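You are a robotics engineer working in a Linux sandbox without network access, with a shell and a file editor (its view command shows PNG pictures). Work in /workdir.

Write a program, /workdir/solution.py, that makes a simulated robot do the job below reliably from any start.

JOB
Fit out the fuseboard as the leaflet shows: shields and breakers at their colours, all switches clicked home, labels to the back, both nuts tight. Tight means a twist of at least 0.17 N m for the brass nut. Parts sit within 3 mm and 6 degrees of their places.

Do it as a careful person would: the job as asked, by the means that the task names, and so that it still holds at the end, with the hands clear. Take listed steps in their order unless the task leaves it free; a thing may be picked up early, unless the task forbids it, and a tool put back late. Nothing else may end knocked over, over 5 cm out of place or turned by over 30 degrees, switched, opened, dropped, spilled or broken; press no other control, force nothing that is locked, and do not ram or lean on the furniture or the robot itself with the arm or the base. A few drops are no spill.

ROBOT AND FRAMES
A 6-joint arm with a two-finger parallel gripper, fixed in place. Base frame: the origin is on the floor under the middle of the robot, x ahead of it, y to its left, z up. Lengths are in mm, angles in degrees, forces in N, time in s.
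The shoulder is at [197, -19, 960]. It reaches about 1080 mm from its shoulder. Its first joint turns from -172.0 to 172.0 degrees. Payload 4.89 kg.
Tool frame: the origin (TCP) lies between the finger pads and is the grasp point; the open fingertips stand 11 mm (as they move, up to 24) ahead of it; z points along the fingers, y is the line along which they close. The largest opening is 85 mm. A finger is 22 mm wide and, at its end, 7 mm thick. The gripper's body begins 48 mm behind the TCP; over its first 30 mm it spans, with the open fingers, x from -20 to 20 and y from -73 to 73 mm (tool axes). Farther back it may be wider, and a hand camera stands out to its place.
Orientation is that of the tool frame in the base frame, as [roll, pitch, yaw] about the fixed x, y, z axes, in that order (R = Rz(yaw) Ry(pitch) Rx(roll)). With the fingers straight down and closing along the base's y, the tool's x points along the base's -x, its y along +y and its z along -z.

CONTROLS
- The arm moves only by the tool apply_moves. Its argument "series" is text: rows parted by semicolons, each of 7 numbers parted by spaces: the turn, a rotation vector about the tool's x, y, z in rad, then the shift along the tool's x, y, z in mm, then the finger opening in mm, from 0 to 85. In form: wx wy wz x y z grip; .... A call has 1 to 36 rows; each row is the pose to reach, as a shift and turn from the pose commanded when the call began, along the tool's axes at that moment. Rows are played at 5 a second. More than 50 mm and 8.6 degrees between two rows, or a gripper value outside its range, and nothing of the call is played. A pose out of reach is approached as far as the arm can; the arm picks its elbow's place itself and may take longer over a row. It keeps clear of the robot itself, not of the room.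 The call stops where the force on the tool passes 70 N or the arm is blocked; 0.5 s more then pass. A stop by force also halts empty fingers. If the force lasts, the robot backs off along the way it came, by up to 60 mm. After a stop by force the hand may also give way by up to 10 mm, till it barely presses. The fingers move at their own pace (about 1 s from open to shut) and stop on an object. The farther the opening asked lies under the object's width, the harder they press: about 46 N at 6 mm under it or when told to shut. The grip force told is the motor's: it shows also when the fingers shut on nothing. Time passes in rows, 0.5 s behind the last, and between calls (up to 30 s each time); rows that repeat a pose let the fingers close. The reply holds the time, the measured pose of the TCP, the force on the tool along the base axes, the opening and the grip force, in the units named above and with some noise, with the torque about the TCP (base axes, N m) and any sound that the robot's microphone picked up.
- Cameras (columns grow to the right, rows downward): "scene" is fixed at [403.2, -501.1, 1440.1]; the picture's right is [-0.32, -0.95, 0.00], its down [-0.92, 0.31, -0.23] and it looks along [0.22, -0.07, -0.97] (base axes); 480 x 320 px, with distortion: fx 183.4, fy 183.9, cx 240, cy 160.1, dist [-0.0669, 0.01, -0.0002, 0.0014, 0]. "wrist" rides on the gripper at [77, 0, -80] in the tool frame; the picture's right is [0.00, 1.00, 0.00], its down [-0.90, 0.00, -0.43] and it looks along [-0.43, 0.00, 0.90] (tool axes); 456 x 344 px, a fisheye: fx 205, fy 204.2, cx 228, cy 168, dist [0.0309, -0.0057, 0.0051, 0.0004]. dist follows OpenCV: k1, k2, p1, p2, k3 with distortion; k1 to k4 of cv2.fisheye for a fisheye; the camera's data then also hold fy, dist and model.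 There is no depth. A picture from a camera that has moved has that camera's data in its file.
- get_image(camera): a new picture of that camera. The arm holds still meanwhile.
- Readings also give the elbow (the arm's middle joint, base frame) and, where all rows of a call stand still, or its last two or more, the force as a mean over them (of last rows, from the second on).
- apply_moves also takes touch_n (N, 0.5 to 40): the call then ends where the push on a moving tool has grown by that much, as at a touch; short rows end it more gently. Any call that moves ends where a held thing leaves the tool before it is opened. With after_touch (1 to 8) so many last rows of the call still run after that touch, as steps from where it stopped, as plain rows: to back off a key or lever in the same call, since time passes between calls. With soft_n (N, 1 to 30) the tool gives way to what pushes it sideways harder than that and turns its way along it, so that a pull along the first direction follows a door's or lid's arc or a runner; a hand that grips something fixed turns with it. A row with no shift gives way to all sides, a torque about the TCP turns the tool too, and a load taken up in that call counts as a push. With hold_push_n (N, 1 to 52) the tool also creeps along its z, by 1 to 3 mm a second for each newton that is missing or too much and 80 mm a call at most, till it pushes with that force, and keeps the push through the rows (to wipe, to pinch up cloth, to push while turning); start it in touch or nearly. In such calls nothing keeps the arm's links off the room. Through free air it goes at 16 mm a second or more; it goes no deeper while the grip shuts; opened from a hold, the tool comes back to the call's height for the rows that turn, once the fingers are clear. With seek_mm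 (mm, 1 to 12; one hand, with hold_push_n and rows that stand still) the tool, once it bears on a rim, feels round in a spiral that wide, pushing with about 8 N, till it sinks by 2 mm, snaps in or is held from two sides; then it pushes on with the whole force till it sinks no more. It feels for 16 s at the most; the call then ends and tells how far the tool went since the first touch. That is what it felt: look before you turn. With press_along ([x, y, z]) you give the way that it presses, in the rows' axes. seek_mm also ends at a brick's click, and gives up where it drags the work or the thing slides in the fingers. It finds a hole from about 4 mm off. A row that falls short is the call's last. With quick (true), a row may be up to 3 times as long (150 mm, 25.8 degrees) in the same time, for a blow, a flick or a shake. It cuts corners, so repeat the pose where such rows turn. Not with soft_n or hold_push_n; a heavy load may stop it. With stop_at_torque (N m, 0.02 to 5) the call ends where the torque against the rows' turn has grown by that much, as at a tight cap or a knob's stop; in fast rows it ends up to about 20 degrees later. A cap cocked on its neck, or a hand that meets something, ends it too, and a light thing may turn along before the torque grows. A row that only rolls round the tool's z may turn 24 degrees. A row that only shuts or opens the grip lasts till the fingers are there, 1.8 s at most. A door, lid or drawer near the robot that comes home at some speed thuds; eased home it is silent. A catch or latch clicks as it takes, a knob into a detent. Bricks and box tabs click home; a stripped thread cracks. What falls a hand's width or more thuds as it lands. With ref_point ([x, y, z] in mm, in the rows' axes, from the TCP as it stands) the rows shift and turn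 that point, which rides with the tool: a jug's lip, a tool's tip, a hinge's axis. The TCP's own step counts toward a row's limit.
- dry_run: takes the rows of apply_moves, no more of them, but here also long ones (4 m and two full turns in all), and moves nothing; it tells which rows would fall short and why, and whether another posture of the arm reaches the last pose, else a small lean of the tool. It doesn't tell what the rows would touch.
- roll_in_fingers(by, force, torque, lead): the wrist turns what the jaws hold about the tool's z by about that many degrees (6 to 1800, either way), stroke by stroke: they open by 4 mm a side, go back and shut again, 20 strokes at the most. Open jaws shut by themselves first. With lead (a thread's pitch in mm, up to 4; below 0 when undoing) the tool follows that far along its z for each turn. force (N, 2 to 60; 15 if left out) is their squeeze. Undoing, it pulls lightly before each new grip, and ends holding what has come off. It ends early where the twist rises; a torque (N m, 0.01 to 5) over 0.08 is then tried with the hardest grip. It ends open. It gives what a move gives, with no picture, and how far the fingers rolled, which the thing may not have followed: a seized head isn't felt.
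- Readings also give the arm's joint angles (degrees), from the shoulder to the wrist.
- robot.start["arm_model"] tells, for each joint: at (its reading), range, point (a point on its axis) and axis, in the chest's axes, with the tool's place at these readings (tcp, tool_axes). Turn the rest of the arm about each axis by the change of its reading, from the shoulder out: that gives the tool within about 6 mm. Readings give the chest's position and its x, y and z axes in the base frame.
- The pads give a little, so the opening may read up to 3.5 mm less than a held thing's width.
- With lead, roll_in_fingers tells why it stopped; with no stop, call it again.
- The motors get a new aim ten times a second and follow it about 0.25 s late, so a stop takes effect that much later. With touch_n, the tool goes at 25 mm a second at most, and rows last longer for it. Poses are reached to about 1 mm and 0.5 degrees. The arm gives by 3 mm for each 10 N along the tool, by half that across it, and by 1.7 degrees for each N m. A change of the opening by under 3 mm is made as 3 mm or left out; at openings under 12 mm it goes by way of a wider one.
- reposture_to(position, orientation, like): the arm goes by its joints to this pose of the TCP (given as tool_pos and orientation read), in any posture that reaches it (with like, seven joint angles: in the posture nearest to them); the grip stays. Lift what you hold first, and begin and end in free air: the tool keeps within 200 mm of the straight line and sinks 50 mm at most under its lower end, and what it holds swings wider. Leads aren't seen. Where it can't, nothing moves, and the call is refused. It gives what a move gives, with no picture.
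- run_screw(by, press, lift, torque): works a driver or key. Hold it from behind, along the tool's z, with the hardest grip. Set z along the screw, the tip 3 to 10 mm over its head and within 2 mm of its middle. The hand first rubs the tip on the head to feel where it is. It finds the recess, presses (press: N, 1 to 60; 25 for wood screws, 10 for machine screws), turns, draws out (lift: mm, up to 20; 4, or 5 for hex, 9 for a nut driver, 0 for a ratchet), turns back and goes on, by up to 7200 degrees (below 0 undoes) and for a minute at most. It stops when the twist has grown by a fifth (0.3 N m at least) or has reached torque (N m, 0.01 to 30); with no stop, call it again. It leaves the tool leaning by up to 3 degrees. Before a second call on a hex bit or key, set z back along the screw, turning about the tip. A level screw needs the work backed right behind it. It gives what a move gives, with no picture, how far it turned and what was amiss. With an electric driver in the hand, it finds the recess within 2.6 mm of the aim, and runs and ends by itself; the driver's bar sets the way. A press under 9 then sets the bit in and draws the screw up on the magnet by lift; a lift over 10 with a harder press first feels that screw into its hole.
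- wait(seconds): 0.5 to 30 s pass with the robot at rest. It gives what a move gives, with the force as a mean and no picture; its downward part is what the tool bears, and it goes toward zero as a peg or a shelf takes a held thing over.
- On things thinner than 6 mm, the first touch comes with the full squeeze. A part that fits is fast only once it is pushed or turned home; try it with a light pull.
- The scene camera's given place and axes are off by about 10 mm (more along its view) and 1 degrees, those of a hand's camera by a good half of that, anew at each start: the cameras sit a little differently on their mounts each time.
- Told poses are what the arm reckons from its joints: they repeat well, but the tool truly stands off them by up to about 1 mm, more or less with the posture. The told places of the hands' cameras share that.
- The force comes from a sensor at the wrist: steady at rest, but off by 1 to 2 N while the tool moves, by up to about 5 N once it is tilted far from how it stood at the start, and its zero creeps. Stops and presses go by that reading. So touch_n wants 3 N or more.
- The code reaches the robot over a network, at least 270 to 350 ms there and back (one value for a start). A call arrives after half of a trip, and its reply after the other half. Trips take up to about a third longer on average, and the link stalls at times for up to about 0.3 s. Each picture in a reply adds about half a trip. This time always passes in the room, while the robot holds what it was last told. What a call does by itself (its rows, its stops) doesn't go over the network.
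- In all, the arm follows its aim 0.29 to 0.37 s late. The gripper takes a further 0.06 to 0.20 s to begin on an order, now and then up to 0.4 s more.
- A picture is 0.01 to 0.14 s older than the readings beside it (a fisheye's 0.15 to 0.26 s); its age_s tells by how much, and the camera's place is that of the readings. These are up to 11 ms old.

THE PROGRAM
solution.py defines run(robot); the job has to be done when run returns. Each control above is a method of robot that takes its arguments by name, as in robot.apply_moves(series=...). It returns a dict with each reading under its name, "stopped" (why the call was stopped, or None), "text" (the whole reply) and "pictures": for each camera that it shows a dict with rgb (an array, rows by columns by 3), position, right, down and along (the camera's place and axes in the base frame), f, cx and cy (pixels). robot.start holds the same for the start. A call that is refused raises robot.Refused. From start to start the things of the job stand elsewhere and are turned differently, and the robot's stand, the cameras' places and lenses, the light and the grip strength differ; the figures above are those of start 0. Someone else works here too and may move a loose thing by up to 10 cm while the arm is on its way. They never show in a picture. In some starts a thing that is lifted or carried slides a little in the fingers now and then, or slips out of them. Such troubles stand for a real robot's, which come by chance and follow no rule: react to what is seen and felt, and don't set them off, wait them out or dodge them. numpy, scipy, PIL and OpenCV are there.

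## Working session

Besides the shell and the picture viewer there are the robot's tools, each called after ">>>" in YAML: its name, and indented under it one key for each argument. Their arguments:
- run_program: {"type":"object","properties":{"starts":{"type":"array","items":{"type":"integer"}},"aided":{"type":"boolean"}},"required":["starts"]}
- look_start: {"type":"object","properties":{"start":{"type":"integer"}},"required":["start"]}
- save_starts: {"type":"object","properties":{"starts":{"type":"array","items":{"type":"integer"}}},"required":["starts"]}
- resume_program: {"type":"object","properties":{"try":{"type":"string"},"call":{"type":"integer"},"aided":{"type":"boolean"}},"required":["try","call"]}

Start 0 reads:
time: 0.0
tool_pos: [121.9, -536.3, 1073.4]
orientation: [180.0, 0.0, 180.0]
contact_force: [0.0, 0.1, 0.1]
wrist_torque: [-0.02, 0.0, 0.0]
finger_gap: 85.2
gripper_force: 0.1
joint angles: [-97.8, 5.0, 0.0, 95.0, 100.0, 90.0, -97.8]
elbow: [61.8, -36.9, 1383.0]
chest position: [0.0, 0.0, 959.9]
chest axes: [[1.0, 0.0002, 0.0], [-0.0002, 1.0, 0.0], [0.0, 0.0, 1.0]]
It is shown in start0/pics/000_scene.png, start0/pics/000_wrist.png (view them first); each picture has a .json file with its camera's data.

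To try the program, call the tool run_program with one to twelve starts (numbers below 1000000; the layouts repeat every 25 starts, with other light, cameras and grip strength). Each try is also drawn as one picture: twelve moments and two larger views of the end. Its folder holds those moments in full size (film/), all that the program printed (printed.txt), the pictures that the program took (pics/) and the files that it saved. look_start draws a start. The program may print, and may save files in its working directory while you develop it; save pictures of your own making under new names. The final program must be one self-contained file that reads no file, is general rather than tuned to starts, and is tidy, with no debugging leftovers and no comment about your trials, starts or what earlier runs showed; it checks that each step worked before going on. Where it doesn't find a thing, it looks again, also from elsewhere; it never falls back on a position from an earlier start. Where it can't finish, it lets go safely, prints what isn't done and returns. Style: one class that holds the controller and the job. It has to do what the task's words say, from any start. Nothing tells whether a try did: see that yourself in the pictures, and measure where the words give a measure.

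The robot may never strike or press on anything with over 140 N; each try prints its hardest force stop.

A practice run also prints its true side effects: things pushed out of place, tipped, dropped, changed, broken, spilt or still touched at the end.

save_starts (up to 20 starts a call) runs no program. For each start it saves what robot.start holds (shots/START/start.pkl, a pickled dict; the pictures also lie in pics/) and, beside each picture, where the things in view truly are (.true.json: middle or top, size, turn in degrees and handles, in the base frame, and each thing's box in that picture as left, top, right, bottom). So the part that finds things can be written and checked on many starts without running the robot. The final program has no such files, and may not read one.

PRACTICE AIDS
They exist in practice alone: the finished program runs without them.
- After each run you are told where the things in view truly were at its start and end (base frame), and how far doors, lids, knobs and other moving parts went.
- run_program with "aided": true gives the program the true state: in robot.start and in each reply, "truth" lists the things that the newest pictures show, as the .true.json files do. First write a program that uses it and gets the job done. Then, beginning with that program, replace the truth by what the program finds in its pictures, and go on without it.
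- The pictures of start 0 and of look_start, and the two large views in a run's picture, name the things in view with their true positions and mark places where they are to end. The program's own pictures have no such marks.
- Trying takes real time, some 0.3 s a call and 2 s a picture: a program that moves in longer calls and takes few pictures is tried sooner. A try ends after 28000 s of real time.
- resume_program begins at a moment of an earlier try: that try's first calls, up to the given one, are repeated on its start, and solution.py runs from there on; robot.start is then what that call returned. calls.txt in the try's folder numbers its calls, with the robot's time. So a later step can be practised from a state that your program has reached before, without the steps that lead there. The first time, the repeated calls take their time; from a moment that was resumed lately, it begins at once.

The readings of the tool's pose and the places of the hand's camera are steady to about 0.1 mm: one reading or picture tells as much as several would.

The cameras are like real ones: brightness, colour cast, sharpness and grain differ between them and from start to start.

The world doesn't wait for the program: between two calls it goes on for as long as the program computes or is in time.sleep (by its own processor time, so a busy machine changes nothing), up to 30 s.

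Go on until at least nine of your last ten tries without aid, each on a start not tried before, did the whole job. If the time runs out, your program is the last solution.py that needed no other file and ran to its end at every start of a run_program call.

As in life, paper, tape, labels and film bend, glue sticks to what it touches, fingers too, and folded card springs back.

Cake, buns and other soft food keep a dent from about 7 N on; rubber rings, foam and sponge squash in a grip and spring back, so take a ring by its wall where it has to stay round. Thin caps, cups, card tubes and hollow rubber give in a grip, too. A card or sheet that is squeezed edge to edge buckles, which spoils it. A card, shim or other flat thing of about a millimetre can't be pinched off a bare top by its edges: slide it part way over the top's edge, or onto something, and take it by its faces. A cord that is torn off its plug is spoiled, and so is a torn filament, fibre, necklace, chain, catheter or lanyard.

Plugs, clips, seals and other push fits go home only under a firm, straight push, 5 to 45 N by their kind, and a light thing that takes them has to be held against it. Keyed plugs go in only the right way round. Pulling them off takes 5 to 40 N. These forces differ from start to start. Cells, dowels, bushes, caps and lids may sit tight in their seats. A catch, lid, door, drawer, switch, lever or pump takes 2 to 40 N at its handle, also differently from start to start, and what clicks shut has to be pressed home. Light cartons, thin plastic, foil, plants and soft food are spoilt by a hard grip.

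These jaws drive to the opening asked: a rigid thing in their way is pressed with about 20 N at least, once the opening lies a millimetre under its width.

```bash
cd /workdir; ls -laR . | head -50; cat start0/pics/*.json; nproc; free -g; python3 -c "import cv2, scipy, numpy; print(cv2.__version__, scipy.__version__, numpy.__version__)"
```

```text
.:
total 16
drwxr-xr-x  4 agent agent 4096 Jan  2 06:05 .
drwxr-xr-x 22 root  root  4096 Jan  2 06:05 ..
drwxr-xr-x  2 agent agent 4096 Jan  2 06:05 pics
drwxr-xr-x  3 agent agent 4096 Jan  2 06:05 start0

./pics:
total 8
drwxr-xr-x 2 agent agent 4096 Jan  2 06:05 .
drwxr-xr-x 4 agent agent 4096 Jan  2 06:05 ..

./start0:
total 12
drwxr-xr-x 3 agent agent 4096 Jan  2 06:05 .
drwxr-xr-x 4 agent agent 4096 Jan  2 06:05 ..
drwxr-xr-x 2 agent agent 4096 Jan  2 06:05 pics

./start0/pics:
total 564
drwxr-xr-x 2 agent agent   4096 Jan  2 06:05 .
drwxr-xr-x 3 agent agent   4096 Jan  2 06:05 ..
-rw-r--r-- 1 agent agent    275 Jan  1  1970 000_scene.json
-rw-r--r-- 1 agent agent 294548 Jan  1  1970 000_scene.png
-rw-r--r-- 1 agent agent    255 Jan  1  1970 000_wrist.json
-rw-r--r-- 1 agent agent 264085 Jan  1  1970 000_wrist.png
{"position": [403.2, -501.1, 1440.1], "right": [-0.3196, -0.9475, 0.0], "down": [-0.9226, 0.3112, -0.2278], "along": [0.2159, -0.0728, -0.9737], "f": 183.4, "cx": 240.0, "cy": 160.1, "fy": 183.9, "dist": [-0.0669, 0.01, -0.0002, 0.0014, 0], "model": "radial", "age_s": 0.126}{"position": [45.7, -537.3, 1153.5], "right": [0.0, 1.0, 0.0], "down": [0.9024, -0.0, 0.431], "along": [0.431, -0.0, -0.9024], "f": 205.0, "cx": 228.0, "cy": 168.0, "fy": 204.2, "dist": [0.0309, -0.0057, 0.0051, 0.0004], "model": "fisheye", "age_s": 0.23}2
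               total        used        free      shared  buff/cache   available
Mem:               3           0           3           0           0           3
Swap:              0           0           0
4.12.0 1.16.1 2.3.5
```

View /workdir/start0/pics/000_scene.png

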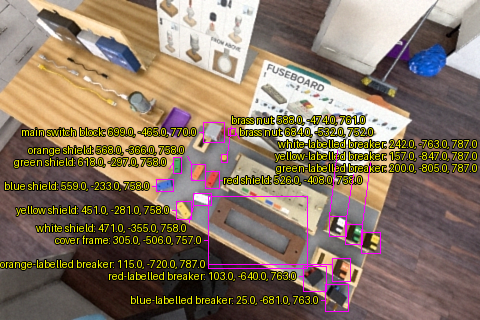

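View /workdir/start0/pics/000_wrist.png

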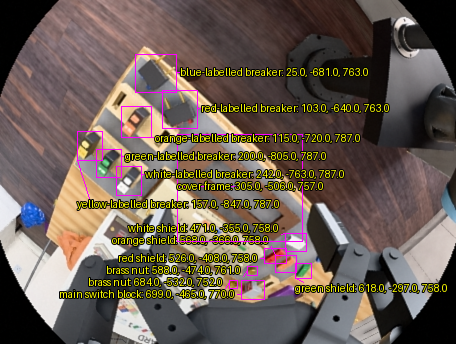

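>>> save_starts:
  starts: [0,1,2,3,4,5,6,7,8,9,10,11]

```text
shots/0: start.pkl, pics/000_scene.true.json, pics/000_wrist.true.json
shots/1: start.pkl, pics/000_scene.true.json, pics/000_wrist.true.json
shots/2: start.pkl, pics/000_scene.true.json, pics/000_wrist.true.json
shots/3: start.pkl, pics/000_scene.true.json, pics/000_wrist.true.json
shots/4: start.pkl, pics/000_scene.true.json, pics/000_wrist.true.json
shots/5: start.pkl, pics/000_scene.true.json, pics/000_wrist.true.json
shots/6: start.pkl, pics/000_scene.true.json, pics/000_wrist.true.json
shots/7: start.pkl, pics/000_scene.true.json, pics/000_wrist.true.json
shots/8: start.pkl, pics/000_scene.true.json, pics/000_wrist.true.json
shots/9: start.pkl, pics/000_scene.true.json, pics/000_wrist.true.json
shots/10: start.pkl, pics/000_scene.true.json, pics/000_wrist.true.json
shots/11: start.pkl, pics/000_scene.true.json, pics/000_wrist.true.json
```

```bash
cd /workdir; ls -R shots/0; cat shots/0/pics/000_scene.true.json; echo; python3 -c "
import pickle
d=pickle.load(open('shots/0/start.pkl','rb'))
for k,v in d.items():
    if k=='pictures':
        for c,p in v.items():
            print(c,{a:(b if a!='rgb' else b.shape) for a,b in p.items()})
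    else: print(k,':',v)
"
python3 -c "
import cv2
for c in ['scene','wrist']:
    im=cv2.imread('shots/0/pics/000_%s.png'%c)
    cv2.imwrite('/tmp/%s.png'%c,cv2.resize(im,None,fx=3,fy=3,interpolation=cv2.INTER_CUBIC))
"
```

```text
shots/0:
pics
start.pkl

shots/0/pics:
000_scene.json
000_scene.png
000_scene.true.json
000_wrist.json
000_wrist.png
000_wrist.true.json
{"time_s": 0.0, "things": [{"name": "green shield", "centre": [618.0, -297.0, 758.0], "size": [26.0, 58.0, 14.0], "yaw": -105.0, "tilt": 0, "foot_top_z": [751.0, 765.0], "box": [173, 157, 181, 173]}, {"name": "red shield", "centre": [526.0, -408.0, 758.0], "size": [26.0, 58.0, 14.0], "yaw": -135.0, "tilt": 0, "foot_top_z": [751.0, 765.0], "box": [205, 171, 219, 188]}, {"name": "yellow shield", "centre": [451.0, -281.0, 758.0], "size": [26.0, 58.0, 14.0], "yaw": 111.0, "tilt": 0, "foot_top_z": [751.0, 765.0], "box": [176, 201, 191, 219]}, {"name": "blue shield", "centre": [559.0, -233.0, 758.0], "size": [26.0, 58.0, 14.0], "yaw": -1.0, "tilt": 0, "foot_top_z": [751.0, 765.0], "box": [156, 179, 173, 191]}, {"name": "orange shield", "centre": [568.0, -366.0, 758.0], "size": [26.0, 58.0, 14.0], "yaw": -135.0, "tilt": 0, "foot_top_z": [751.0, 765.0], "box": [191, 164, 205, 180]}, {"name": "white shield", "centre": [471.0, -355.0, 758.0], "size": [26.0, 58.0, 14.0], "yaw": 146.0, "tilt": 0, "foot_top_z": [751.0, 765.0], "box": [193, 193, 211, 205]}, {"name": "cover frame", "centre": [305.0, -506.0, 757.0], "size": [330.0, 98.0, 12.0], "yaw": -135.0, "tilt": 0, "foot_top_z": [751.0, 763.0], "box": [208, 196, 307, 268]}, {"name": "green-labelled breaker", "centre": [200.0, -805.0, 787.0], "size": [24.0, 52.0, 67.0], "yaw": -135.0, "tilt": 0, "foot_top_z": [754.0, 821.0], "box": [345, 224, 362, 244]}, {"name": "red-labelled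 breaker", "centre": [103.0, -640.0, 763.0], "size": [24.0, 52.0, 67.0], "yaw": -99.0, "tilt": 90, "foot_top_z": [751.0, 775.0], "box": [303, 266, 326, 291]}, {"name": "yellow-labelled breaker", "centre": [157.0, -847.0, 787.0], "size": [24.0, 52.0, 67.0], "yaw": -135.0, "tilt": 0, "foot_top_z": [754.0, 821.0], "box": [361, 232, 380, 253]}, {"name": "blue-labelled breaker", "centre": [25.0, -681.0, 763.0], "size": [24.0, 52.0, 67.0], "yaw": 126.0, "tilt": 90, "foot_top_z": [751.0, 775.0], "box": [325, 284, 348, 311]}, {"name": "orange-labelled breaker", "centre": [115.0, -720.0, 787.0], "size": [24.0, 52.0, 67.0], "yaw": -135.0, "tilt": 0, "foot_top_z": [754.0, 821.0], "box": [332, 258, 350, 281]}, {"name": "white-labelled breaker", "centre": [242.0, -763.0, 787.0], "size": [24.0, 52.0, 67.0], "yaw": -135.0, "tilt": 0, "foot_top_z": [754.0, 821.0], "box": [329, 216, 346, 236]}, {"name": "main switch block", "centre": [699.0, -465.0, 770.0], "size": [38.0, 52.0, 72.0], "yaw": -45.0, "tilt": 90, "foot_top_z": [751.0, 789.0], "box": [203, 122, 224, 142]}, {"name": "brass nut", "centre": [588.0, -474.0, 761.0], "size": [25.0, 25.0, 21.0], "yaw": -33.0, "tilt": 0, "foot_top_z": [751.0, 772.0], "box": [221, 154, 227, 162]}, {"name": "brass nut", "centre": [684.0, -532.0, 752.0], "size": [25.0, 25.0, 21.0], "yaw": -137.0, "tilt": 88, "foot_top_z": [734.0, 770.0], "box": [228, 128, 235, 135]}]}
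stopped : None
text : time: 0.0
tool_pos: [121.9, -536.3, 1073.4]
orientation: [180.0, 0.0, 180.0]
contact_force: [0.0, 0.1, 0.1]
wrist_torque: [-0.02, 0.0, 0.0]
finger_gap: 85.2
gripper_force: 0.1
joint angles: [-97.8, 5.0, 0.0, 95.0, 100.0, 90.0, -97.8]
elbow: [61.8, -36.9, 1383.0]
chest position: [0.0, 0.0, 959.9]
chest axes: [[1.0, 0.0002, 0.0], [-0.0002, 1.0, 0.0], [0.0, 0.0, 1.0]]
time : 0.0
tool_pos : [121.9, -536.3, 1073.4]
orientation : [180.0, 0.0, 180.0]
contact_force : [0.0, 0.1, 0.1]
wrist_torque : [-0.02, 0.0, 0.0]
finger_gap : 85.2
gripper_force : 0.1
joint angles : [-97.8, 5.0, 0.0, 95.0, 100.0, 90.0, -97.8]
elbow : [61.8, -36.9, 1383.0]
chest position : [0.0, 0.0, 959.9]
chest axes : [[1.0, 0.0002, 0.0], [-0.0002, 1.0, 0.0], [0.0, 0.0, 1.0]]
scene {'position': array([ 403.2, -501.1, 1440.1]), 'right': array([-0.3196, -0.9475,  0.    ]), 'down': array([-0.9226,  0.3112, -0.2278]), 'along': array([ 0.2159, -0.0728, -0.9737]), 'f': 183.4, 'cx': 240.0, 'cy': 160.1, 'fy': 183.9, 'dist': array([-0.0669,  0.01  , -0.0002,  0.0014,  0.    ]), 'model': 'radial', 'age_s': 0.126, 'rgb': (320, 480, 3)}
wrist {'position': array([  45.7, -537.3, 1153.5]), 'right': array([0., 1., 0.]), 'down': array([ 0.9024, -0.    ,  0.431 ]), 'along': array([ 0.431 , -0.    , -0.9024]), 'f': 205.0, 'cx': 228.0, 'cy': 168.0, 'fy': 204.2, 'dist': array([ 0.0309, -0.0057,  0.0051,  0.0004]), 'model': 'fisheye', 'age_s': 0.23, 'rgb': (344, 456, 3)}
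arm_model : {'at': [-97.8, 4.96, 0.0, 95.03, 100.03, 89.99, -97.76], 'range': [[-170.0, 170.0], [-95.0, 112.0], [0.0, 0.0], [2.0, 164.0], [-66.0, 273.0], [-170.0, 170.0], [-175.0, 175.0]], 'point': [[60.0, 0.0, 0.0], [196.7, -18.7, 0.0], [196.7, -18.7, 0.0], [61.9, -37.4, 423.4], [9.6, -419.9, 355.4], [135.4, -437.1, 355.4], [121.8, -536.3, 255.5]], 'axis': [[0.0, 0.0, 1.0], [0.9907, -0.1357, 0.0], [0.0, 0.0, 0.0], [0.9907, -0.1357, 0.0], [-0.9907, 0.1357, 0.0], [0.1357, 0.9907, -0.0007], [0.0, -0.0007, -1.0]], 'slides': [False, False, False, False, False, False, False], 'tcp': [121.8, -536.4, 113.4], 'tool_axes': [[-1.0, 0.0008, 0.0], [0.0008, 1.0, -0.0007], [0.0, -0.0007, -1.0]]}
```

View /tmp/scene.png

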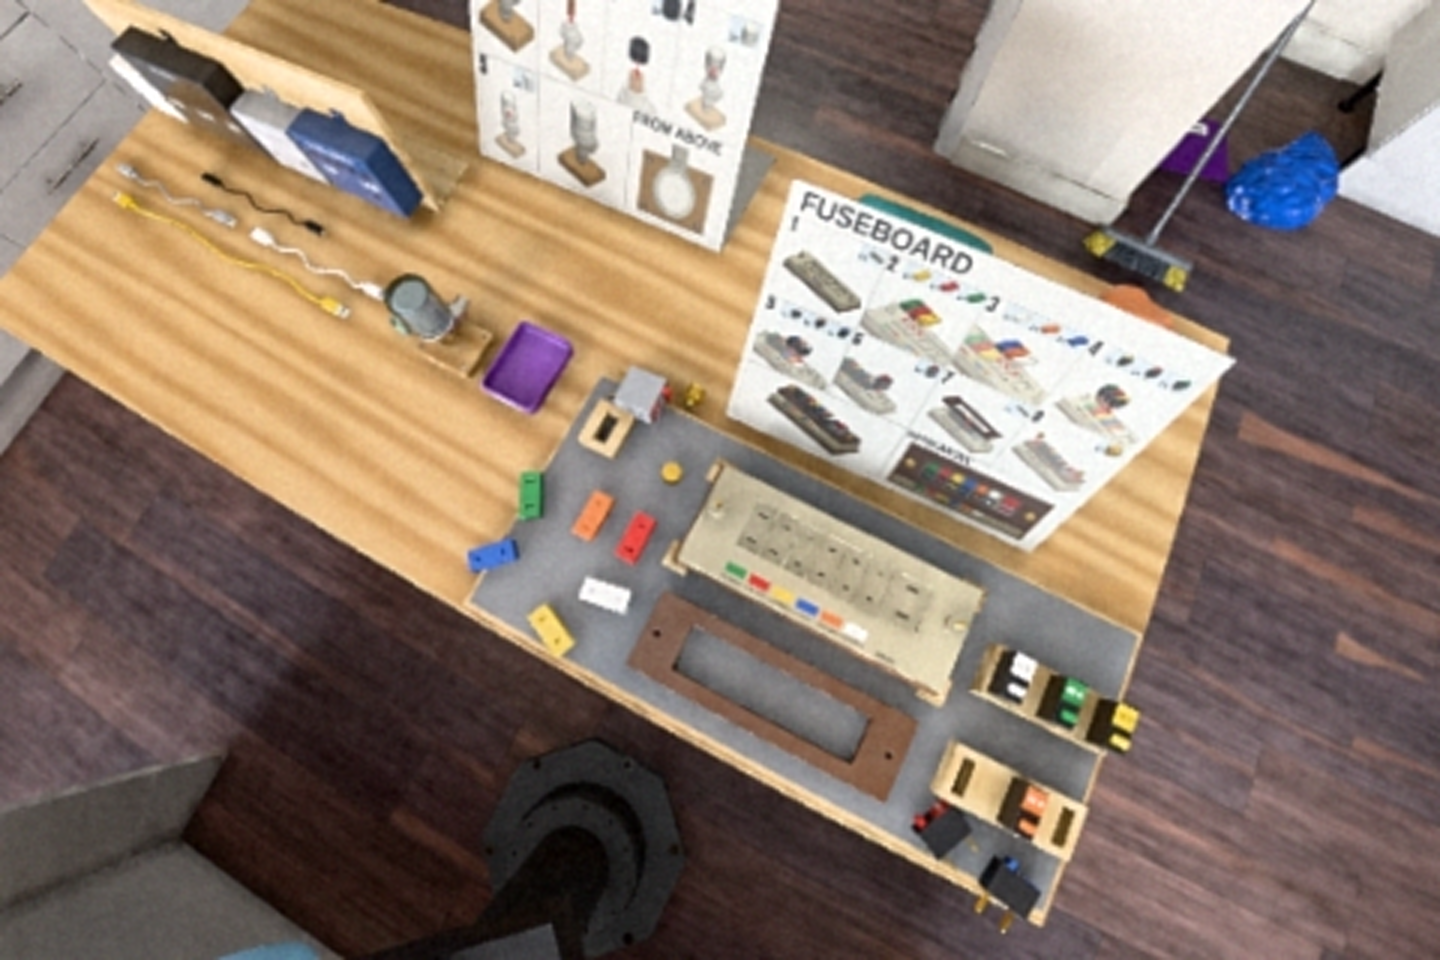

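View /tmp/wrist.png

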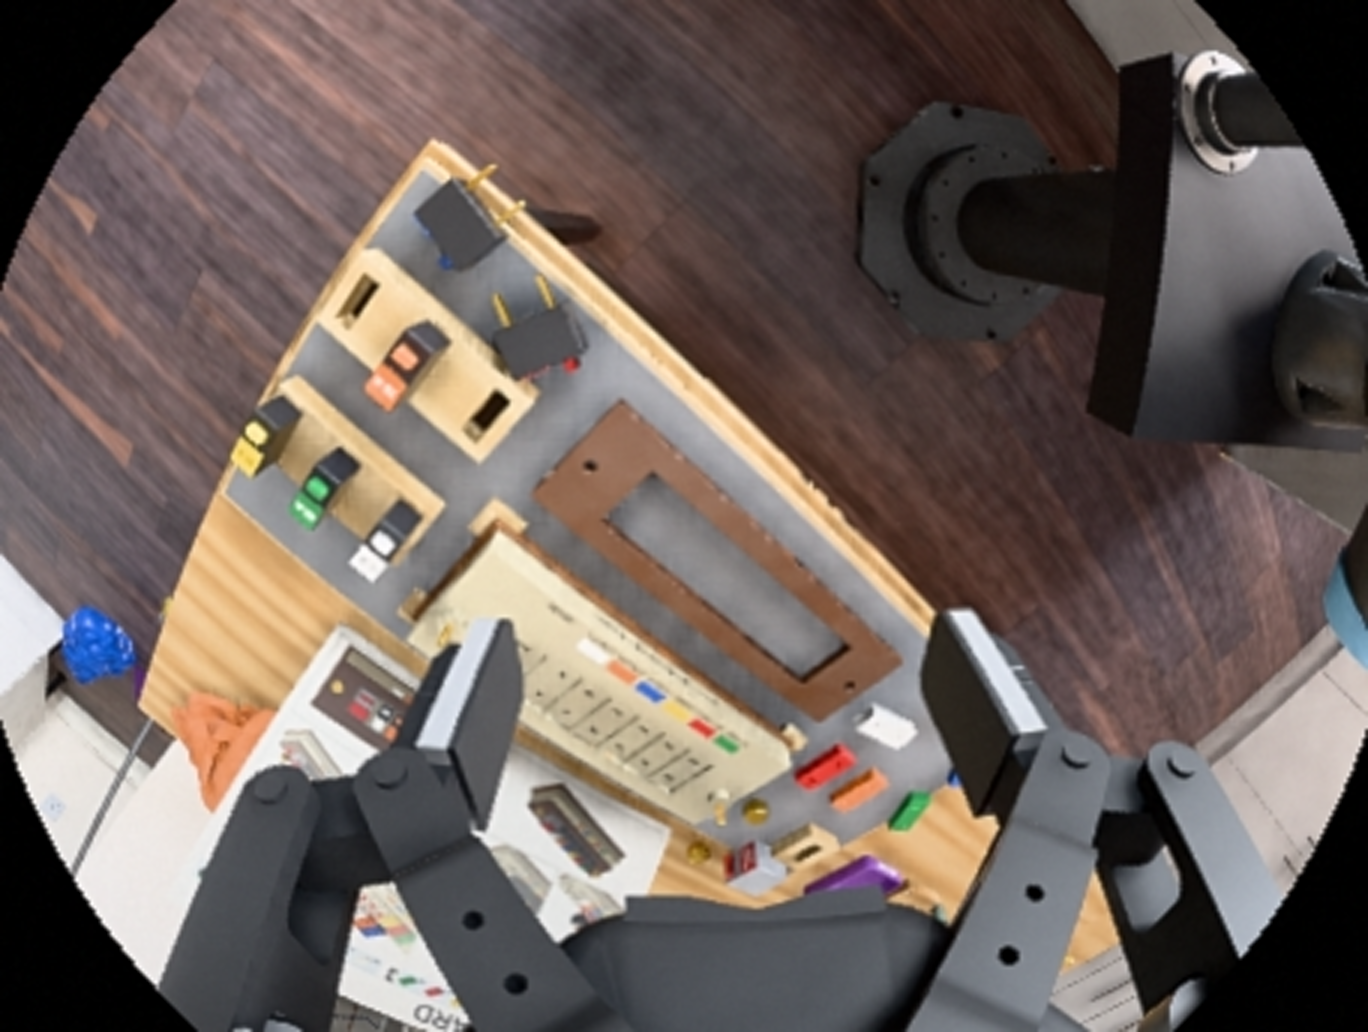

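```bash
cd /workdir; python3 -c "
import cv2, numpy as np
for g in range(2):
    ims=[cv2.resize(cv2.imread('shots/%d/pics/000_scene.png'%s),None,fx=1.6,fy=1.6,interpolation=cv2.INTER_CUBIC) for s in range(g*6,g*6+6)]
    cv2.imwrite('/tmp/m%d.png'%g,np.vstack([np.hstack(ims[i:i+2]) for i in (0,2,4)]))
"
python3 -c "
import json,pickle
for s in range(12):
    d=pickle.load(open('shots/%d/start.pkl'%s,'rb'))
    print('==',s,d['tool_pos'],d['orientation'],d['joint angles'],d['chest position'],d['pictures']['scene']['position'],d['pictures']['scene']['f'],d['pictures']['wrist']['f'])
    t=json.load(open('shots/%d/pics/000_scene.true.json'%s))
    for x in t['things']: print('   ',x['name'],x['centre'],x['size'],x['yaw'],x['tilt'],x['foot_top_z'], {k:v for k,v in x.items() if k not in ('name','centre','size','yaw','tilt','foot_top_z','box')} or '')
"
```

```text
== 0 [121.9, -536.3, 1073.4] [180.0, 0.0, 180.0] [-97.8, 5.0, 0.0, 95.0, 100.0, 90.0, -97.8] [0.0, 0.0, 959.9] [ 403.2 -501.1 1440.1] 183.4 205.0
    green shield [618.0, -297.0, 758.0] [26.0, 58.0, 14.0] -105.0 0 [751.0, 765.0] 
    red shield [526.0, -408.0, 758.0] [26.0, 58.0, 14.0] -135.0 0 [751.0, 765.0] 
    yellow shield [451.0, -281.0, 758.0] [26.0, 58.0, 14.0] 111.0 0 [751.0, 765.0] 
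    blue shield [559.0, -233.0, 758.0] [26.0, 58.0, 14.0] -1.0 0 [751.0, 765.0] 
    orange shield [568.0, -366.0, 758.0] [26.0, 58.0, 14.0] -135.0 0 [751.0, 765.0] 
    white shield [471.0, -355.0, 758.0] [26.0, 58.0, 14.0] 146.0 0 [751.0, 765.0] 
    cover frame [305.0, -506.0, 757.0] [330.0, 98.0, 12.0] -135.0 0 [751.0, 763.0] 
    green-labelled breaker [200.0, -805.0, 787.0] [24.0, 52.0, 67.0] -135.0 0 [754.0, 821.0] 
    red-labelled breaker [103.0, -640.0, 763.0] [24.0, 52.0, 67.0] -99.0 90 [751.0, 775.0] 
    yellow-labelled breaker [157.0, -847.0, 787.0] [24.0, 52.0, 67.0] -135.0 0 [754.0, 821.0] 
    blue-labelled breaker [25.0, -681.0, 763.0] [24.0, 52.0, 67.0] 126.0 90 [751.0, 775.0] 
    orange-labelled breaker [115.0, -720.0, 787.0] [24.0, 52.0, 67.0] -135.0 0 [754.0, 821.0] 
    white-labelled breaker [242.0, -763.0, 787.0] [24.0, 52.0, 67.0] -135.0 0 [754.0, 821.0] 
    main switch block [699.0, -465.0, 770.0] [38.0, 52.0, 72.0] -45.0 90 [751.0, 789.0] 
    brass nut [588.0, -474.0, 761.0] [25.0, 25.0, 21.0] -33.0 0 [751.0, 772.0] 
    brass nut [684.0, -532.0, 752.0] [25.0, 25.0, 21.0] -137.0 88 [734.0, 770.0] 
== 1 [404.5, -459.3, 1075.4] [-180.0, 0.0, 180.0] [-66.6, 9.6, 0.0, 89.4, 99.0, 90.0, -66.6] [0.0, 0.1, 960.0] [  55.1 -499.1 1280.6] 183.4 205.0
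    green shield [594.0, -171.0, 753.0] [26.0, 58.0, 14.0] -141.0 42 [739.0, 767.0] 
    red shield [477.0, -314.0, 758.0] [26.0, 58.0, 14.0] 31.0 0 [751.0, 765.0] 
    yellow shield [466.0, -193.0, 758.0] [26.0, 58.0, 14.0] -135.0 0 [751.0, 765.0] 
    blue shield [510.0, -93.0, 756.0] [26.0, 58.0, 14.0] -158.0 26 [739.0, 772.0] 
    orange shield [531.0, -233.0, 758.0] [26.0, 58.0, 14.0] -173.0 0 [751.0, 765.0] 
    white shield [423.0, -235.0, 758.0] [26.0, 58.0, 14.0] -135.0 0 [751.0, 765.0] 
    cover frame [270.0, -400.0, 757.0] [330.0, 98.0, 12.0] -135.0 0 [751.0, 763.0] 
    green-labelled breaker [165.0, -699.0, 787.0] [24.0, 52.0, 67.0] -135.0 0 [754.0, 821.0] 
    red-labelled breaker [78.0, -515.0, 763.0] [24.0, 52.0, 67.0] -19.0 90 [751.0, 775.0] 
    yellow-labelled breaker [122.0, -741.0, 787.0] [24.0, 52.0, 67.0] -135.0 0 [754.0, 821.0] 
    blue-labelled breaker [14.0, -574.0, 763.0] [24.0, 52.0, 67.0] -60.0 90 [751.0, 775.0] 
    orange-labelled breaker [80.0, -614.0, 787.0] [24.0, 52.0, 67.0] -135.0 0 [754.0, 821.0] 
    white-labelled breaker [207.0, -657.0, 787.0] [24.0, 52.0, 67.0] -135.0 0 [754.0, 821.0] 
    main switch block [701.0, -278.0, 767.0] [38.0, 52.0, 72.0] 45.0 85 [739.0, 796.0] 
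    brass nut [552.0, -374.0, 761.0] [25.0, 25.0, 21.0] 31.0 0 [751.0, 772.0] 
    brass nut [645.0, -419.0, 752.0] [25.0, 25.0, 21.0] 40.0 88 [734.0, 770.0] 
== 2 [342.3, -472.9, 1091.4] [-180.0, 0.0, 180.0] [-73.3, 6.1, 0.0, 91.1, 97.2, 90.0, -73.2] [0.0, -0.0, 960.0] [ 395.6 -646.8 1440.7] 214.9 205.0
    green shield [646.0, -319.0, 758.0] [26.0, 58.0, 14.0] -156.0 0 [751.0, 765.0] 
    red shield [526.0, -408.0, 758.0] [26.0, 58.0, 14.0] -135.0 0 [751.0, 765.0] 
    yellow shield [467.0, -269.0, 758.0] [26.0, 58.0, 14.0] 116.0 0 [751.0, 765.0] 
    blue shield [549.0, -249.0, 758.0] [26.0, 58.0, 14.0] 11.0 0 [751.0, 765.0] 
    orange shield [568.0, -366.0, 758.0] [26.0, 58.0, 14.0] -135.0 0 [751.0, 765.0] 
    white shield [410.0, -320.0, 758.0] [26.0, 58.0, 14.0] -124.0 0 [751.0, 765.0] 
    cover frame [305.0, -506.0, 757.0] [330.0, 98.0, 12.0] -135.0 0 [751.0, 763.0] 
    green-labelled breaker [200.0, -805.0, 787.0] [24.0, 52.0, 67.0] -135.0 0 [754.0, 821.0] 
    red-labelled breaker [201.0, -705.0, 786.0] [24.0, 52.0, 67.0] -109.0 5 [750.0, 822.0] 
    yellow-labelled breaker [157.0, -847.0, 787.0] [24.0, 52.0, 67.0] -135.0 0 [754.0, 821.0] 
    blue-labelled breaker [73.0, -763.0, 787.0] [24.0, 52.0, 67.0] -135.0 0 [754.0, 821.0] 
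    orange-labelled breaker [32.0, -684.0, 763.0] [24.0, 52.0, 67.0] -7.0 90 [751.0, 775.0] 
    white-labelled breaker [242.0, -763.0, 787.0] [24.0, 52.0, 67.0] -135.0 0 [754.0, 821.0] 
    main switch block [701.0, -474.0, 770.0] [38.0, 52.0, 72.0] -46.0 90 [751.0, 789.0] 
    brass nut [627.0, -440.0, 761.0] [25.0, 25.0, 21.0] -21.0 0 [751.0, 772.0] 
    brass nut [600.0, -498.0, 761.0] [25.0, 25.0, 21.0] -165.0 0 [751.0, 772.0] 
== 3 [-17.6, -503.0, 1082.8] [-180.0, 0.0, -180.0] [-114.1, 0.5, 0.0, 98.4, 98.9, 90.0, -114.1] [-0.0, 0.2, 959.9] [ 397.2 -647.9 1440.1] 183.4 205.0
    green shield [666.0, -295.0, 758.0] [26.0, 58.0, 14.0] 166.0 0 [751.0, 765.0] 
    red shield [561.0, -373.0, 758.0] [26.0, 58.0, 14.0] -135.0 0 [751.0, 765.0] 
    yellow shield [558.0, -279.0, 758.0] [26.0, 58.0, 14.0] 104.0 0 [751.0, 765.0] 
    blue shield [545.0, -194.0, 758.0] [26.0, 58.0, 14.0] 34.0 0 [751.0, 765.0] 
    orange shield [604.0, -330.0, 758.0] [26.0, 58.0, 14.0] -135.0 0 [751.0, 765.0] 
    white shield [487.0, -248.0, 758.0] [26.0, 58.0, 14.0] 123.0 0 [751.0, 765.0] 
    cover frame [341.0, -471.0, 757.0] [330.0, 98.0, 12.0] -135.0 0 [751.0, 763.0] 
    green-labelled breaker [235.0, -770.0, 787.0] [24.0, 52.0, 67.0] -135.0 0 [754.0, 821.0] 
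    red-labelled breaker [216.0, -651.0, 787.0] [24.0, 52.0, 67.0] -77.0 0 [754.0, 821.0] 
    yellow-labelled breaker [180.0, -817.0, 787.0] [24.0, 52.0, 67.0] 126.0 0 [754.0, 821.0] 
    blue-labelled breaker [46.0, -698.0, 763.0] [24.0, 52.0, 67.0] -82.0 90 [751.0, 775.0] 
    orange-labelled breaker [95.0, -616.0, 763.0] [24.0, 52.0, 67.0] 147.0 90 [751.0, 775.0] 
    white-labelled breaker [278.0, -727.0, 787.0] [24.0, 52.0, 67.0] -135.0 0 [754.0, 821.0] 
    main switch block [754.0, -333.0, 768.0] [38.0, 52.0, 72.0] 45.0 108 [737.0, 798.0] 
    brass nut [632.0, -415.0, 761.0] [25.0, 25.0, 21.0] -135.0 0 [751.0, 772.0] 
    brass nut [692.0, -430.0, 761.0] [25.0, 25.0, 21.0] -99.0 0 [751.0, 772.0] 
== 4 [600.5, -158.9, 1012.4] [-180.0, 0.0, -180.0] [-30.1, 10.2, 0.0, 98.2, 108.4, 90.0, -30.1] [-0.0, -0.2, 959.9] [ 404.2 -499.7 1439.3] 183.4 205.0
    green shield [719.0, -219.0, 754.0] [26.0, 58.0, 14.0] -66.0 14 [740.0, 769.0] 
    red shield [597.0, -338.0, 758.0] [26.0, 58.0, 14.0] -135.0 0 [751.0, 765.0] 
    yellow shield [572.0, -228.0, 758.0] [26.0, 58.0, 14.0] -135.0 0 [751.0, 765.0] 
    blue shield [663.0, -163.0, 753.0] [26.0, 58.0, 14.0] -39.0 13 [740.0, 767.0] 
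    orange shield [639.0, -295.0, 758.0] [26.0, 58.0, 14.0] -135.0 0 [751.0, 765.0] 
    white shield [515.0, -280.0, 758.0] [26.0, 58.0, 14.0] -37.0 0 [751.0, 765.0] 
    cover frame [376.0, -435.0, 757.0] [330.0, 98.0, 12.0] -135.0 0 [751.0, 763.0] 
    green-labelled breaker [257.0, -713.0, 787.0] [24.0, 52.0, 67.0] 17.0 0 [754.0, 821.0] 
    red-labelled breaker [142.0, -573.0, 763.0] [24.0, 52.0, 67.0] 167.0 90 [751.0, 775.0] 
    yellow-labelled breaker [228.0, -777.0, 787.0] [24.0, 52.0, 67.0] -135.0 0 [754.0, 821.0] 
    blue-labelled breaker [92.0, -635.0, 763.0] [24.0, 52.0, 67.0] -46.0 90 [751.0, 775.0] 
    orange-labelled breaker [186.0, -649.0, 787.0] [24.0, 52.0, 67.0] -135.0 0 [754.0, 821.0] 
    white-labelled breaker [313.0, -692.0, 787.0] [24.0, 52.0, 67.0] -135.0 0 [754.0, 821.0] 
    main switch block [778.0, -388.0, 770.0] [38.0, 52.0, 72.0] -50.0 90 [751.0, 789.0] 
    brass nut [670.0, -349.0, 761.0] [25.0, 25.0, 21.0] -116.0 0 [751.0, 772.0] 
    brass nut [710.0, -422.0, 761.0] [25.0, 25.0, 21.0] -135.0 0 [751.0, 772.0] 
== 5 [125.4, -439.0, 1020.0] [180.0, 0.0, 179.9] [-99.1, -6.8, 0.0, 114.6, 107.9, 90.0, -99.0] [-0.0, 0.0, 959.9] [ 398.7 -497.7 1439.9] 254.5 205.0
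    green shield [656.0, -260.0, 758.0] [26.0, 58.0, 14.0] 74.0 0 [751.0, 765.0] 
    red shield [561.0, -373.0, 758.0] [26.0, 58.0, 14.0] -135.0 0 [751.0, 765.0] 
    yellow shield [536.0, -263.0, 758.0] [26.0, 58.0, 14.0] -135.0 0 [751.0, 765.0] 
    blue shield [551.0, -175.0, 758.0] [26.0, 58.0, 14.0] -66.0 0 [751.0, 765.0] 
    orange shield [604.0, -330.0, 758.0] [26.0, 58.0, 14.0] -135.0 0 [751.0, 765.0] 
    white shield [494.0, -306.0, 758.0] [26.0, 58.0, 14.0] -135.0 0 [751.0, 765.0] 
    cover frame [341.0, -471.0, 757.0] [330.0, 98.0, 12.0] -135.0 0 [751.0, 763.0] 
    green-labelled breaker [235.0, -770.0, 787.0] [24.0, 52.0, 67.0] -135.0 0 [754.0, 821.0] 
    red-labelled breaker [157.0, -591.0, 763.0] [24.0, 52.0, 67.0] -109.0 90 [751.0, 775.0] 
    yellow-labelled breaker [166.0, -803.0, 787.0] [24.0, 52.0, 67.0] -173.0 0 [754.0, 821.0] 
    blue-labelled breaker [62.0, -659.0, 763.0] [24.0, 52.0, 67.0] 63.0 90 [751.0, 775.0] 
    orange-labelled breaker [150.0, -685.0, 787.0] [24.0, 52.0, 67.0] -135.0 0 [754.0, 821.0] 
    white-labelled breaker [278.0, -727.0, 787.0] [24.0, 52.0, 67.0] -135.0 0 [754.0, 821.0] 
    main switch block [787.0, -443.0, 759.0] [38.0, 52.0, 72.0] -61.0 90 [740.0, 778.0] 
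    brass nut [648.0, -394.0, 761.0] [25.0, 25.0, 21.0] 26.0 0 [751.0, 772.0] 
    brass nut [653.0, -486.0, 761.0] [25.0, 25.0, 21.0] 179.0 0 [751.0, 772.0] 
== 6 [379.9, -465.0, 1059.6] [-180.0, 0.0, 180.0] [-69.2, 8.7, 0.0, 92.8, 101.5, 90.0, -69.2] [0.1, -0.0, 960.0] [  52.4 -647.9 1440.1] 183.4 205.0
    green shield [540.0, -323.0, 758.0] [26.0, 58.0, 14.0] -135.0 0 [751.0, 765.0] 
    red shield [455.0, -408.0, 758.0] [26.0, 58.0, 14.0] -135.0 0 [751.0, 765.0] 
    yellow shield [421.0, -283.0, 758.0] [26.0, 58.0, 14.0] -136.0 0 [751.0, 765.0] 
    blue shield [478.0, -204.0, 757.0] [26.0, 58.0, 14.0] -66.0 19 [740.0, 773.0] 
    orange shield [498.0, -366.0, 758.0] [26.0, 58.0, 14.0] -135.0 0 [751.0, 765.0] 
    white shield [375.0, -341.0, 758.0] [26.0, 58.0, 14.0] -97.0 0 [751.0, 765.0] 
    cover frame [234.0, -506.0, 757.0] [330.0, 98.0, 12.0] -135.0 0 [751.0, 763.0] 
    green-labelled breaker [129.0, -805.0, 787.0] [24.0, 52.0, 67.0] -135.0 0 [754.0, 821.0] 
    red-labelled breaker [41.0, -619.0, 763.0] [24.0, 52.0, 67.0] -25.0 90 [751.0, 775.0] 
    yellow-labelled breaker [87.0, -847.0, 787.0] [24.0, 52.0, 67.0] -135.0 0 [754.0, 821.0] 
    blue-labelled breaker [-40.0, -681.0, 763.0] [24.0, 52.0, 67.0] 150.0 90 [751.0, 775.0] 
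    orange-labelled breaker [64.0, -750.0, 787.0] [24.0, 52.0, 67.0] 20.0 13 [748.0, 826.0] 
    white-labelled breaker [172.0, -763.0, 787.0] [24.0, 52.0, 67.0] -135.0 0 [754.0, 821.0] 
    main switch block [676.0, -425.0, 770.0] [38.0, 52.0, 72.0] -4.0 90 [751.0, 789.0] 
    brass nut [591.0, -491.0, 761.0] [25.0, 25.0, 21.0] 108.0 0 [751.0, 772.0] 
    brass nut [655.0, -480.0, 752.0] [25.0, 25.0, 21.0] 51.0 88 [736.0, 768.0] 
== 7 [483.9, -344.4, 1012.5] [180.0, 0.1, 180.0] [-53.3, 7.9, 0.0, 101.0, 108.9, 89.9, -53.4] [0.1, -0.1, 959.9] [  56.9 -651.4 1441.4] 217.8 205.0
    green shield [593.0, -381.0, 754.0] [26.0, 58.0, 14.0] -169.0 18 [740.0, 769.0] 
    red shield [422.0, -462.0, 758.0] [26.0, 58.0, 14.0] -139.0 0 [751.0, 765.0] 
    yellow shield [424.0, -380.0, 758.0] [26.0, 58.0, 14.0] -136.0 0 [751.0, 765.0] 
    blue shield [461.0, -283.0, 758.0] [26.0, 58.0, 14.0] 129.0 0 [751.0, 765.0] 
    orange shield [497.0, -437.0, 758.0] [26.0, 58.0, 14.0] -135.0 0 [751.0, 765.0] 
    white shield [368.0, -400.0, 758.0] [26.0, 58.0, 14.0] 64.0 0 [751.0, 765.0] 
    cover frame [234.0, -577.0, 757.0] [330.0, 98.0, 12.0] -135.0 0 [751.0, 763.0] 
    green-labelled breaker [129.0, -876.0, 787.0] [24.0, 52.0, 67.0] -135.0 0 [754.0, 821.0] 
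    red-labelled breaker [87.0, -748.0, 787.0] [24.0, 52.0, 67.0] -135.0 0 [754.0, 821.0] 
    yellow-labelled breaker [87.0, -918.0, 787.0] [24.0, 52.0, 67.0] -135.0 0 [754.0, 821.0] 
    blue-labelled breaker [2.0, -833.0, 787.0] [24.0, 52.0, 67.0] -135.0 0 [754.0, 821.0] 
    orange-labelled breaker [-3.0, -744.0, 763.0] [24.0, 52.0, 67.0] -51.0 90 [751.0, 775.0] 
    white-labelled breaker [171.0, -833.0, 787.0] [24.0, 52.0, 67.0] -135.0 0 [754.0, 821.0] 
    main switch block [600.0, -483.0, 791.0] [38.0, 52.0, 72.0] -135.0 0 [755.0, 827.0] 
    brass nut [496.0, -552.0, 761.0] [25.0, 25.0, 21.0] -163.0 0 [751.0, 772.0] 
    brass nut [578.0, -546.0, 761.0] [25.0, 25.0, 21.0] -142.0 0 [751.0, 772.0] 
== 8 [159.3, -547.3, 1043.1] [180.0, 0.0, 180.0] [-93.7, 8.1, 0.0, 96.0, 104.1, 90.0, -93.6] [-0.1, 0.0, 960.0] [ 400.  -500.1 1439.7] 228.2 205.0
    green shield [696.0, -270.0, 755.0] [26.0, 58.0, 14.0] -30.0 15 [740.0, 770.0] 
    red shield [560.0, -383.0, 758.0] [26.0, 58.0, 14.0] -112.0 0 [751.0, 765.0] 
    yellow shield [536.0, -263.0, 758.0] [26.0, 58.0, 14.0] -135.0 0 [751.0, 765.0] 
    blue shield [579.0, -221.0, 758.0] [26.0, 58.0, 14.0] -135.0 0 [751.0, 765.0] 
    orange shield [604.0, -330.0, 758.0] [26.0, 58.0, 14.0] -135.0 0 [751.0, 765.0] 
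    white shield [472.0, -300.0, 758.0] [26.0, 58.0, 14.0] -78.0 0 [751.0, 765.0] 
    cover frame [341.0, -471.0, 757.0] [330.0, 98.0, 12.0] -135.0 0 [751.0, 763.0] 
    green-labelled breaker [235.0, -770.0, 787.0] [24.0, 52.0, 67.0] -135.0 0 [754.0, 821.0] 
    red-labelled breaker [193.0, -642.0, 787.0] [24.0, 52.0, 67.0] -135.0 0 [754.0, 821.0] 
    yellow-labelled breaker [193.0, -812.0, 787.0] [24.0, 52.0, 67.0] -135.0 0 [754.0, 821.0] 
    blue-labelled breaker [66.0, -673.0, 763.0] [24.0, 52.0, 67.0] -37.0 90 [751.0, 775.0] 
    orange-labelled breaker [112.0, -622.0, 763.0] [24.0, 52.0, 67.0] 59.0 90 [751.0, 775.0] 
    white-labelled breaker [278.0, -727.0, 787.0] [24.0, 52.0, 67.0] -135.0 0 [754.0, 821.0] 
    main switch block [772.0, -410.0, 770.0] [38.0, 52.0, 72.0] -49.0 90 [751.0, 789.0] 
    brass nut [632.0, -415.0, 761.0] [25.0, 25.0, 21.0] -135.0 0 [751.0, 772.0] 
    brass nut [634.0, -526.0, 761.0] [25.0, 25.0, 21.0] -93.0 0 [751.0, 772.0] 
== 9 [376.2, -305.3, 1046.9] [180.0, 0.0, 179.9] [-61.8, -8.4, 0.0, 111.9, 103.5, 90.0, -61.7] [-0.0, 0.2, 960.0] [ 399.3 -644.4 1440.8] 224.8 205.0
    green shield [541.0, -258.0, 753.0] [26.0, 58.0, 14.0] -145.0 45 [739.0, 768.0] 
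    red shield [384.0, -337.0, 758.0] [26.0, 58.0, 14.0] -38.0 0 [751.0, 765.0] 
    yellow shield [395.0, -263.0, 758.0] [26.0, 58.0, 14.0] -135.0 0 [751.0, 765.0] 
    blue shield [431.0, -177.0, 758.0] [26.0, 58.0, 14.0] -1.0 0 [751.0, 765.0] 
    orange shield [471.0, -298.0, 758.0] [26.0, 58.0, 14.0] 16.0 0 [751.0, 765.0] 
    white shield [326.0, -299.0, 758.0] [26.0, 58.0, 14.0] -107.0 0 [751.0, 765.0] 
    cover frame [199.0, -471.0, 757.0] [330.0, 98.0, 12.0] -135.0 0 [751.0, 763.0] 
    green-labelled breaker [94.0, -770.0, 787.0] [24.0, 52.0, 67.0] -135.0 0 [754.0, 821.0] 
    red-labelled breaker [-18.0, -618.0, 763.0] [24.0, 52.0, 67.0] -88.0 90 [751.0, 775.0] 
    yellow-labelled breaker [51.0, -812.0, 787.0] [24.0, 52.0, 67.0] -135.0 0 [754.0, 821.0] 
    blue-labelled breaker [-33.0, -727.0, 787.0] [24.0, 52.0, 67.0] -135.0 0 [754.0, 821.0] 
    orange-labelled breaker [9.0, -685.0, 787.0] [24.0, 52.0, 67.0] -135.0 0 [754.0, 821.0] 
    white-labelled breaker [136.0, -727.0, 787.0] [24.0, 52.0, 67.0] -135.0 0 [754.0, 821.0] 
    main switch block [617.0, -403.0, 772.0] [38.0, 52.0, 72.0] -45.0 98 [748.0, 796.0] 
    brass nut [499.0, -385.0, 761.0] [25.0, 25.0, 21.0] 160.0 0 [751.0, 772.0] 
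    brass nut [486.0, -466.0, 761.0] [25.0, 25.0, 21.0] -105.0 0 [751.0, 772.0] 
== 10 [448.3, -248.3, 1021.8] [-180.0, 0.0, 180.0] [-49.5, -4.4, 0.0, 112.2, 107.8, 90.0, -49.5] [-0.1, 0.0, 960.0] [ 221.6 -644.4 1440.9] 231.9 205.0
    green shield [646.0, -217.0, 758.0] [26.0, 58.0, 14.0] -135.0 0 [751.0, 765.0] 
    red shield [561.0, -302.0, 758.0] [26.0, 58.0, 14.0] -135.0 0 [751.0, 765.0] 
    yellow shield [531.0, -175.0, 758.0] [26.0, 58.0, 14.0] -115.0 0 [751.0, 765.0] 
    blue shield [604.0, -150.0, 758.0] [26.0, 58.0, 14.0] 130.0 0 [751.0, 765.0] 
    orange shield [604.0, -260.0, 758.0] [26.0, 58.0, 14.0] -135.0 0 [751.0, 765.0] 
    white shield [460.0, -201.0, 758.0] [26.0, 58.0, 14.0] -107.0 0 [751.0, 765.0] 
    cover frame [340.0, -400.0, 757.0] [330.0, 98.0, 12.0] -135.0 0 [751.0, 763.0] 
    green-labelled breaker [235.0, -699.0, 787.0] [24.0, 52.0, 67.0] -135.0 0 [754.0, 821.0] 
    red-labelled breaker [230.0, -623.0, 763.0] [24.0, 52.0, 67.0] -34.0 90 [751.0, 775.0] 
    yellow-labelled breaker [193.0, -741.0, 787.0] [24.0, 52.0, 67.0] -135.0 0 [754.0, 821.0] 
    blue-labelled breaker [49.0, -623.0, 763.0] [24.0, 52.0, 67.0] -148.0 90 [751.0, 775.0] 
    orange-labelled breaker [150.0, -614.0, 787.0] [24.0, 52.0, 67.0] -135.0 0 [754.0, 821.0] 
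    white-labelled breaker [278.0, -657.0, 787.0] [24.0, 52.0, 67.0] -135.0 0 [754.0, 821.0] 
    main switch block [783.0, -354.0, 767.0] [38.0, 52.0, 72.0] -45.0 99 [739.0, 794.0] 
    brass nut [651.0, -341.0, 761.0] [25.0, 25.0, 21.0] 75.0 0 [751.0, 772.0] 
    brass nut [711.0, -390.0, 761.0] [25.0, 25.0, 21.0] -40.0 0 [751.0, 772.0] 
== 11 [416.6, -135.0, 1071.5] [-179.9, 0.0, -179.9] [-41.3, -18.1, 0.0, 115.5, 97.5, 90.1, -41.3] [0.0, -0.0, 959.9] [ 227.   636.7 1453. ] 220.4 205.0
    green shield [638.0, -295.0, 757.0] [26.0, 58.0, 14.0] -27.0 20 [740.0, 774.0] 
    red shield [526.0, -408.0, 758.0] [26.0, 58.0, 14.0] -135.0 0 [751.0, 765.0] 
    yellow shield [496.0, -257.0, 758.0] [26.0, 58.0, 14.0] 1.0 0 [751.0, 765.0] 
    blue shield [584.0, -236.0, 754.0] [26.0, 58.0, 14.0] 37.0 34 [739.0, 769.0] 
    orange shield [544.0, -333.0, 758.0] [26.0, 58.0, 14.0] 110.0 0 [751.0, 765.0] 
    white shield [459.0, -341.0, 758.0] [26.0, 58.0, 14.0] -135.0 0 [751.0, 765.0] 
    cover frame [305.0, -506.0, 757.0] [330.0, 98.0, 12.0] -135.0 0 [751.0, 763.0] 
    green-labelled breaker [200.0, -805.0, 787.0] [24.0, 52.0, 67.0] -135.0 0 [754.0, 821.0] 
    red-labelled breaker [117.0, -620.0, 763.0] [24.0, 52.0, 67.0] -33.0 90 [751.0, 775.0] 
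    yellow-labelled breaker [157.0, -847.0, 787.0] [24.0, 52.0, 67.0] -135.0 0 [754.0, 821.0] 
    blue-labelled breaker [45.0, -750.0, 787.0] [24.0, 52.0, 67.0] -92.0 0 [754.0, 821.0] 
    orange-labelled breaker [80.0, -668.0, 763.0] [24.0, 52.0, 67.0] -67.0 90 [751.0, 775.0] 
    white-labelled breaker [242.0, -763.0, 787.0] [24.0, 52.0, 67.0] -135.0 0 [754.0, 821.0] 
    main switch block [733.0, -399.0, 770.0] [38.0, 52.0, 72.0] 41.0 90 [751.0, 789.0] 
    brass nut [612.0, -406.0, 761.0] [25.0, 25.0, 21.0] 121.0 0 [751.0, 772.0] 
    brass nut [593.0, -510.0, 761.0] [25.0, 25.0, 21.0] -19.0 0 [751.0, 772.0] 
```

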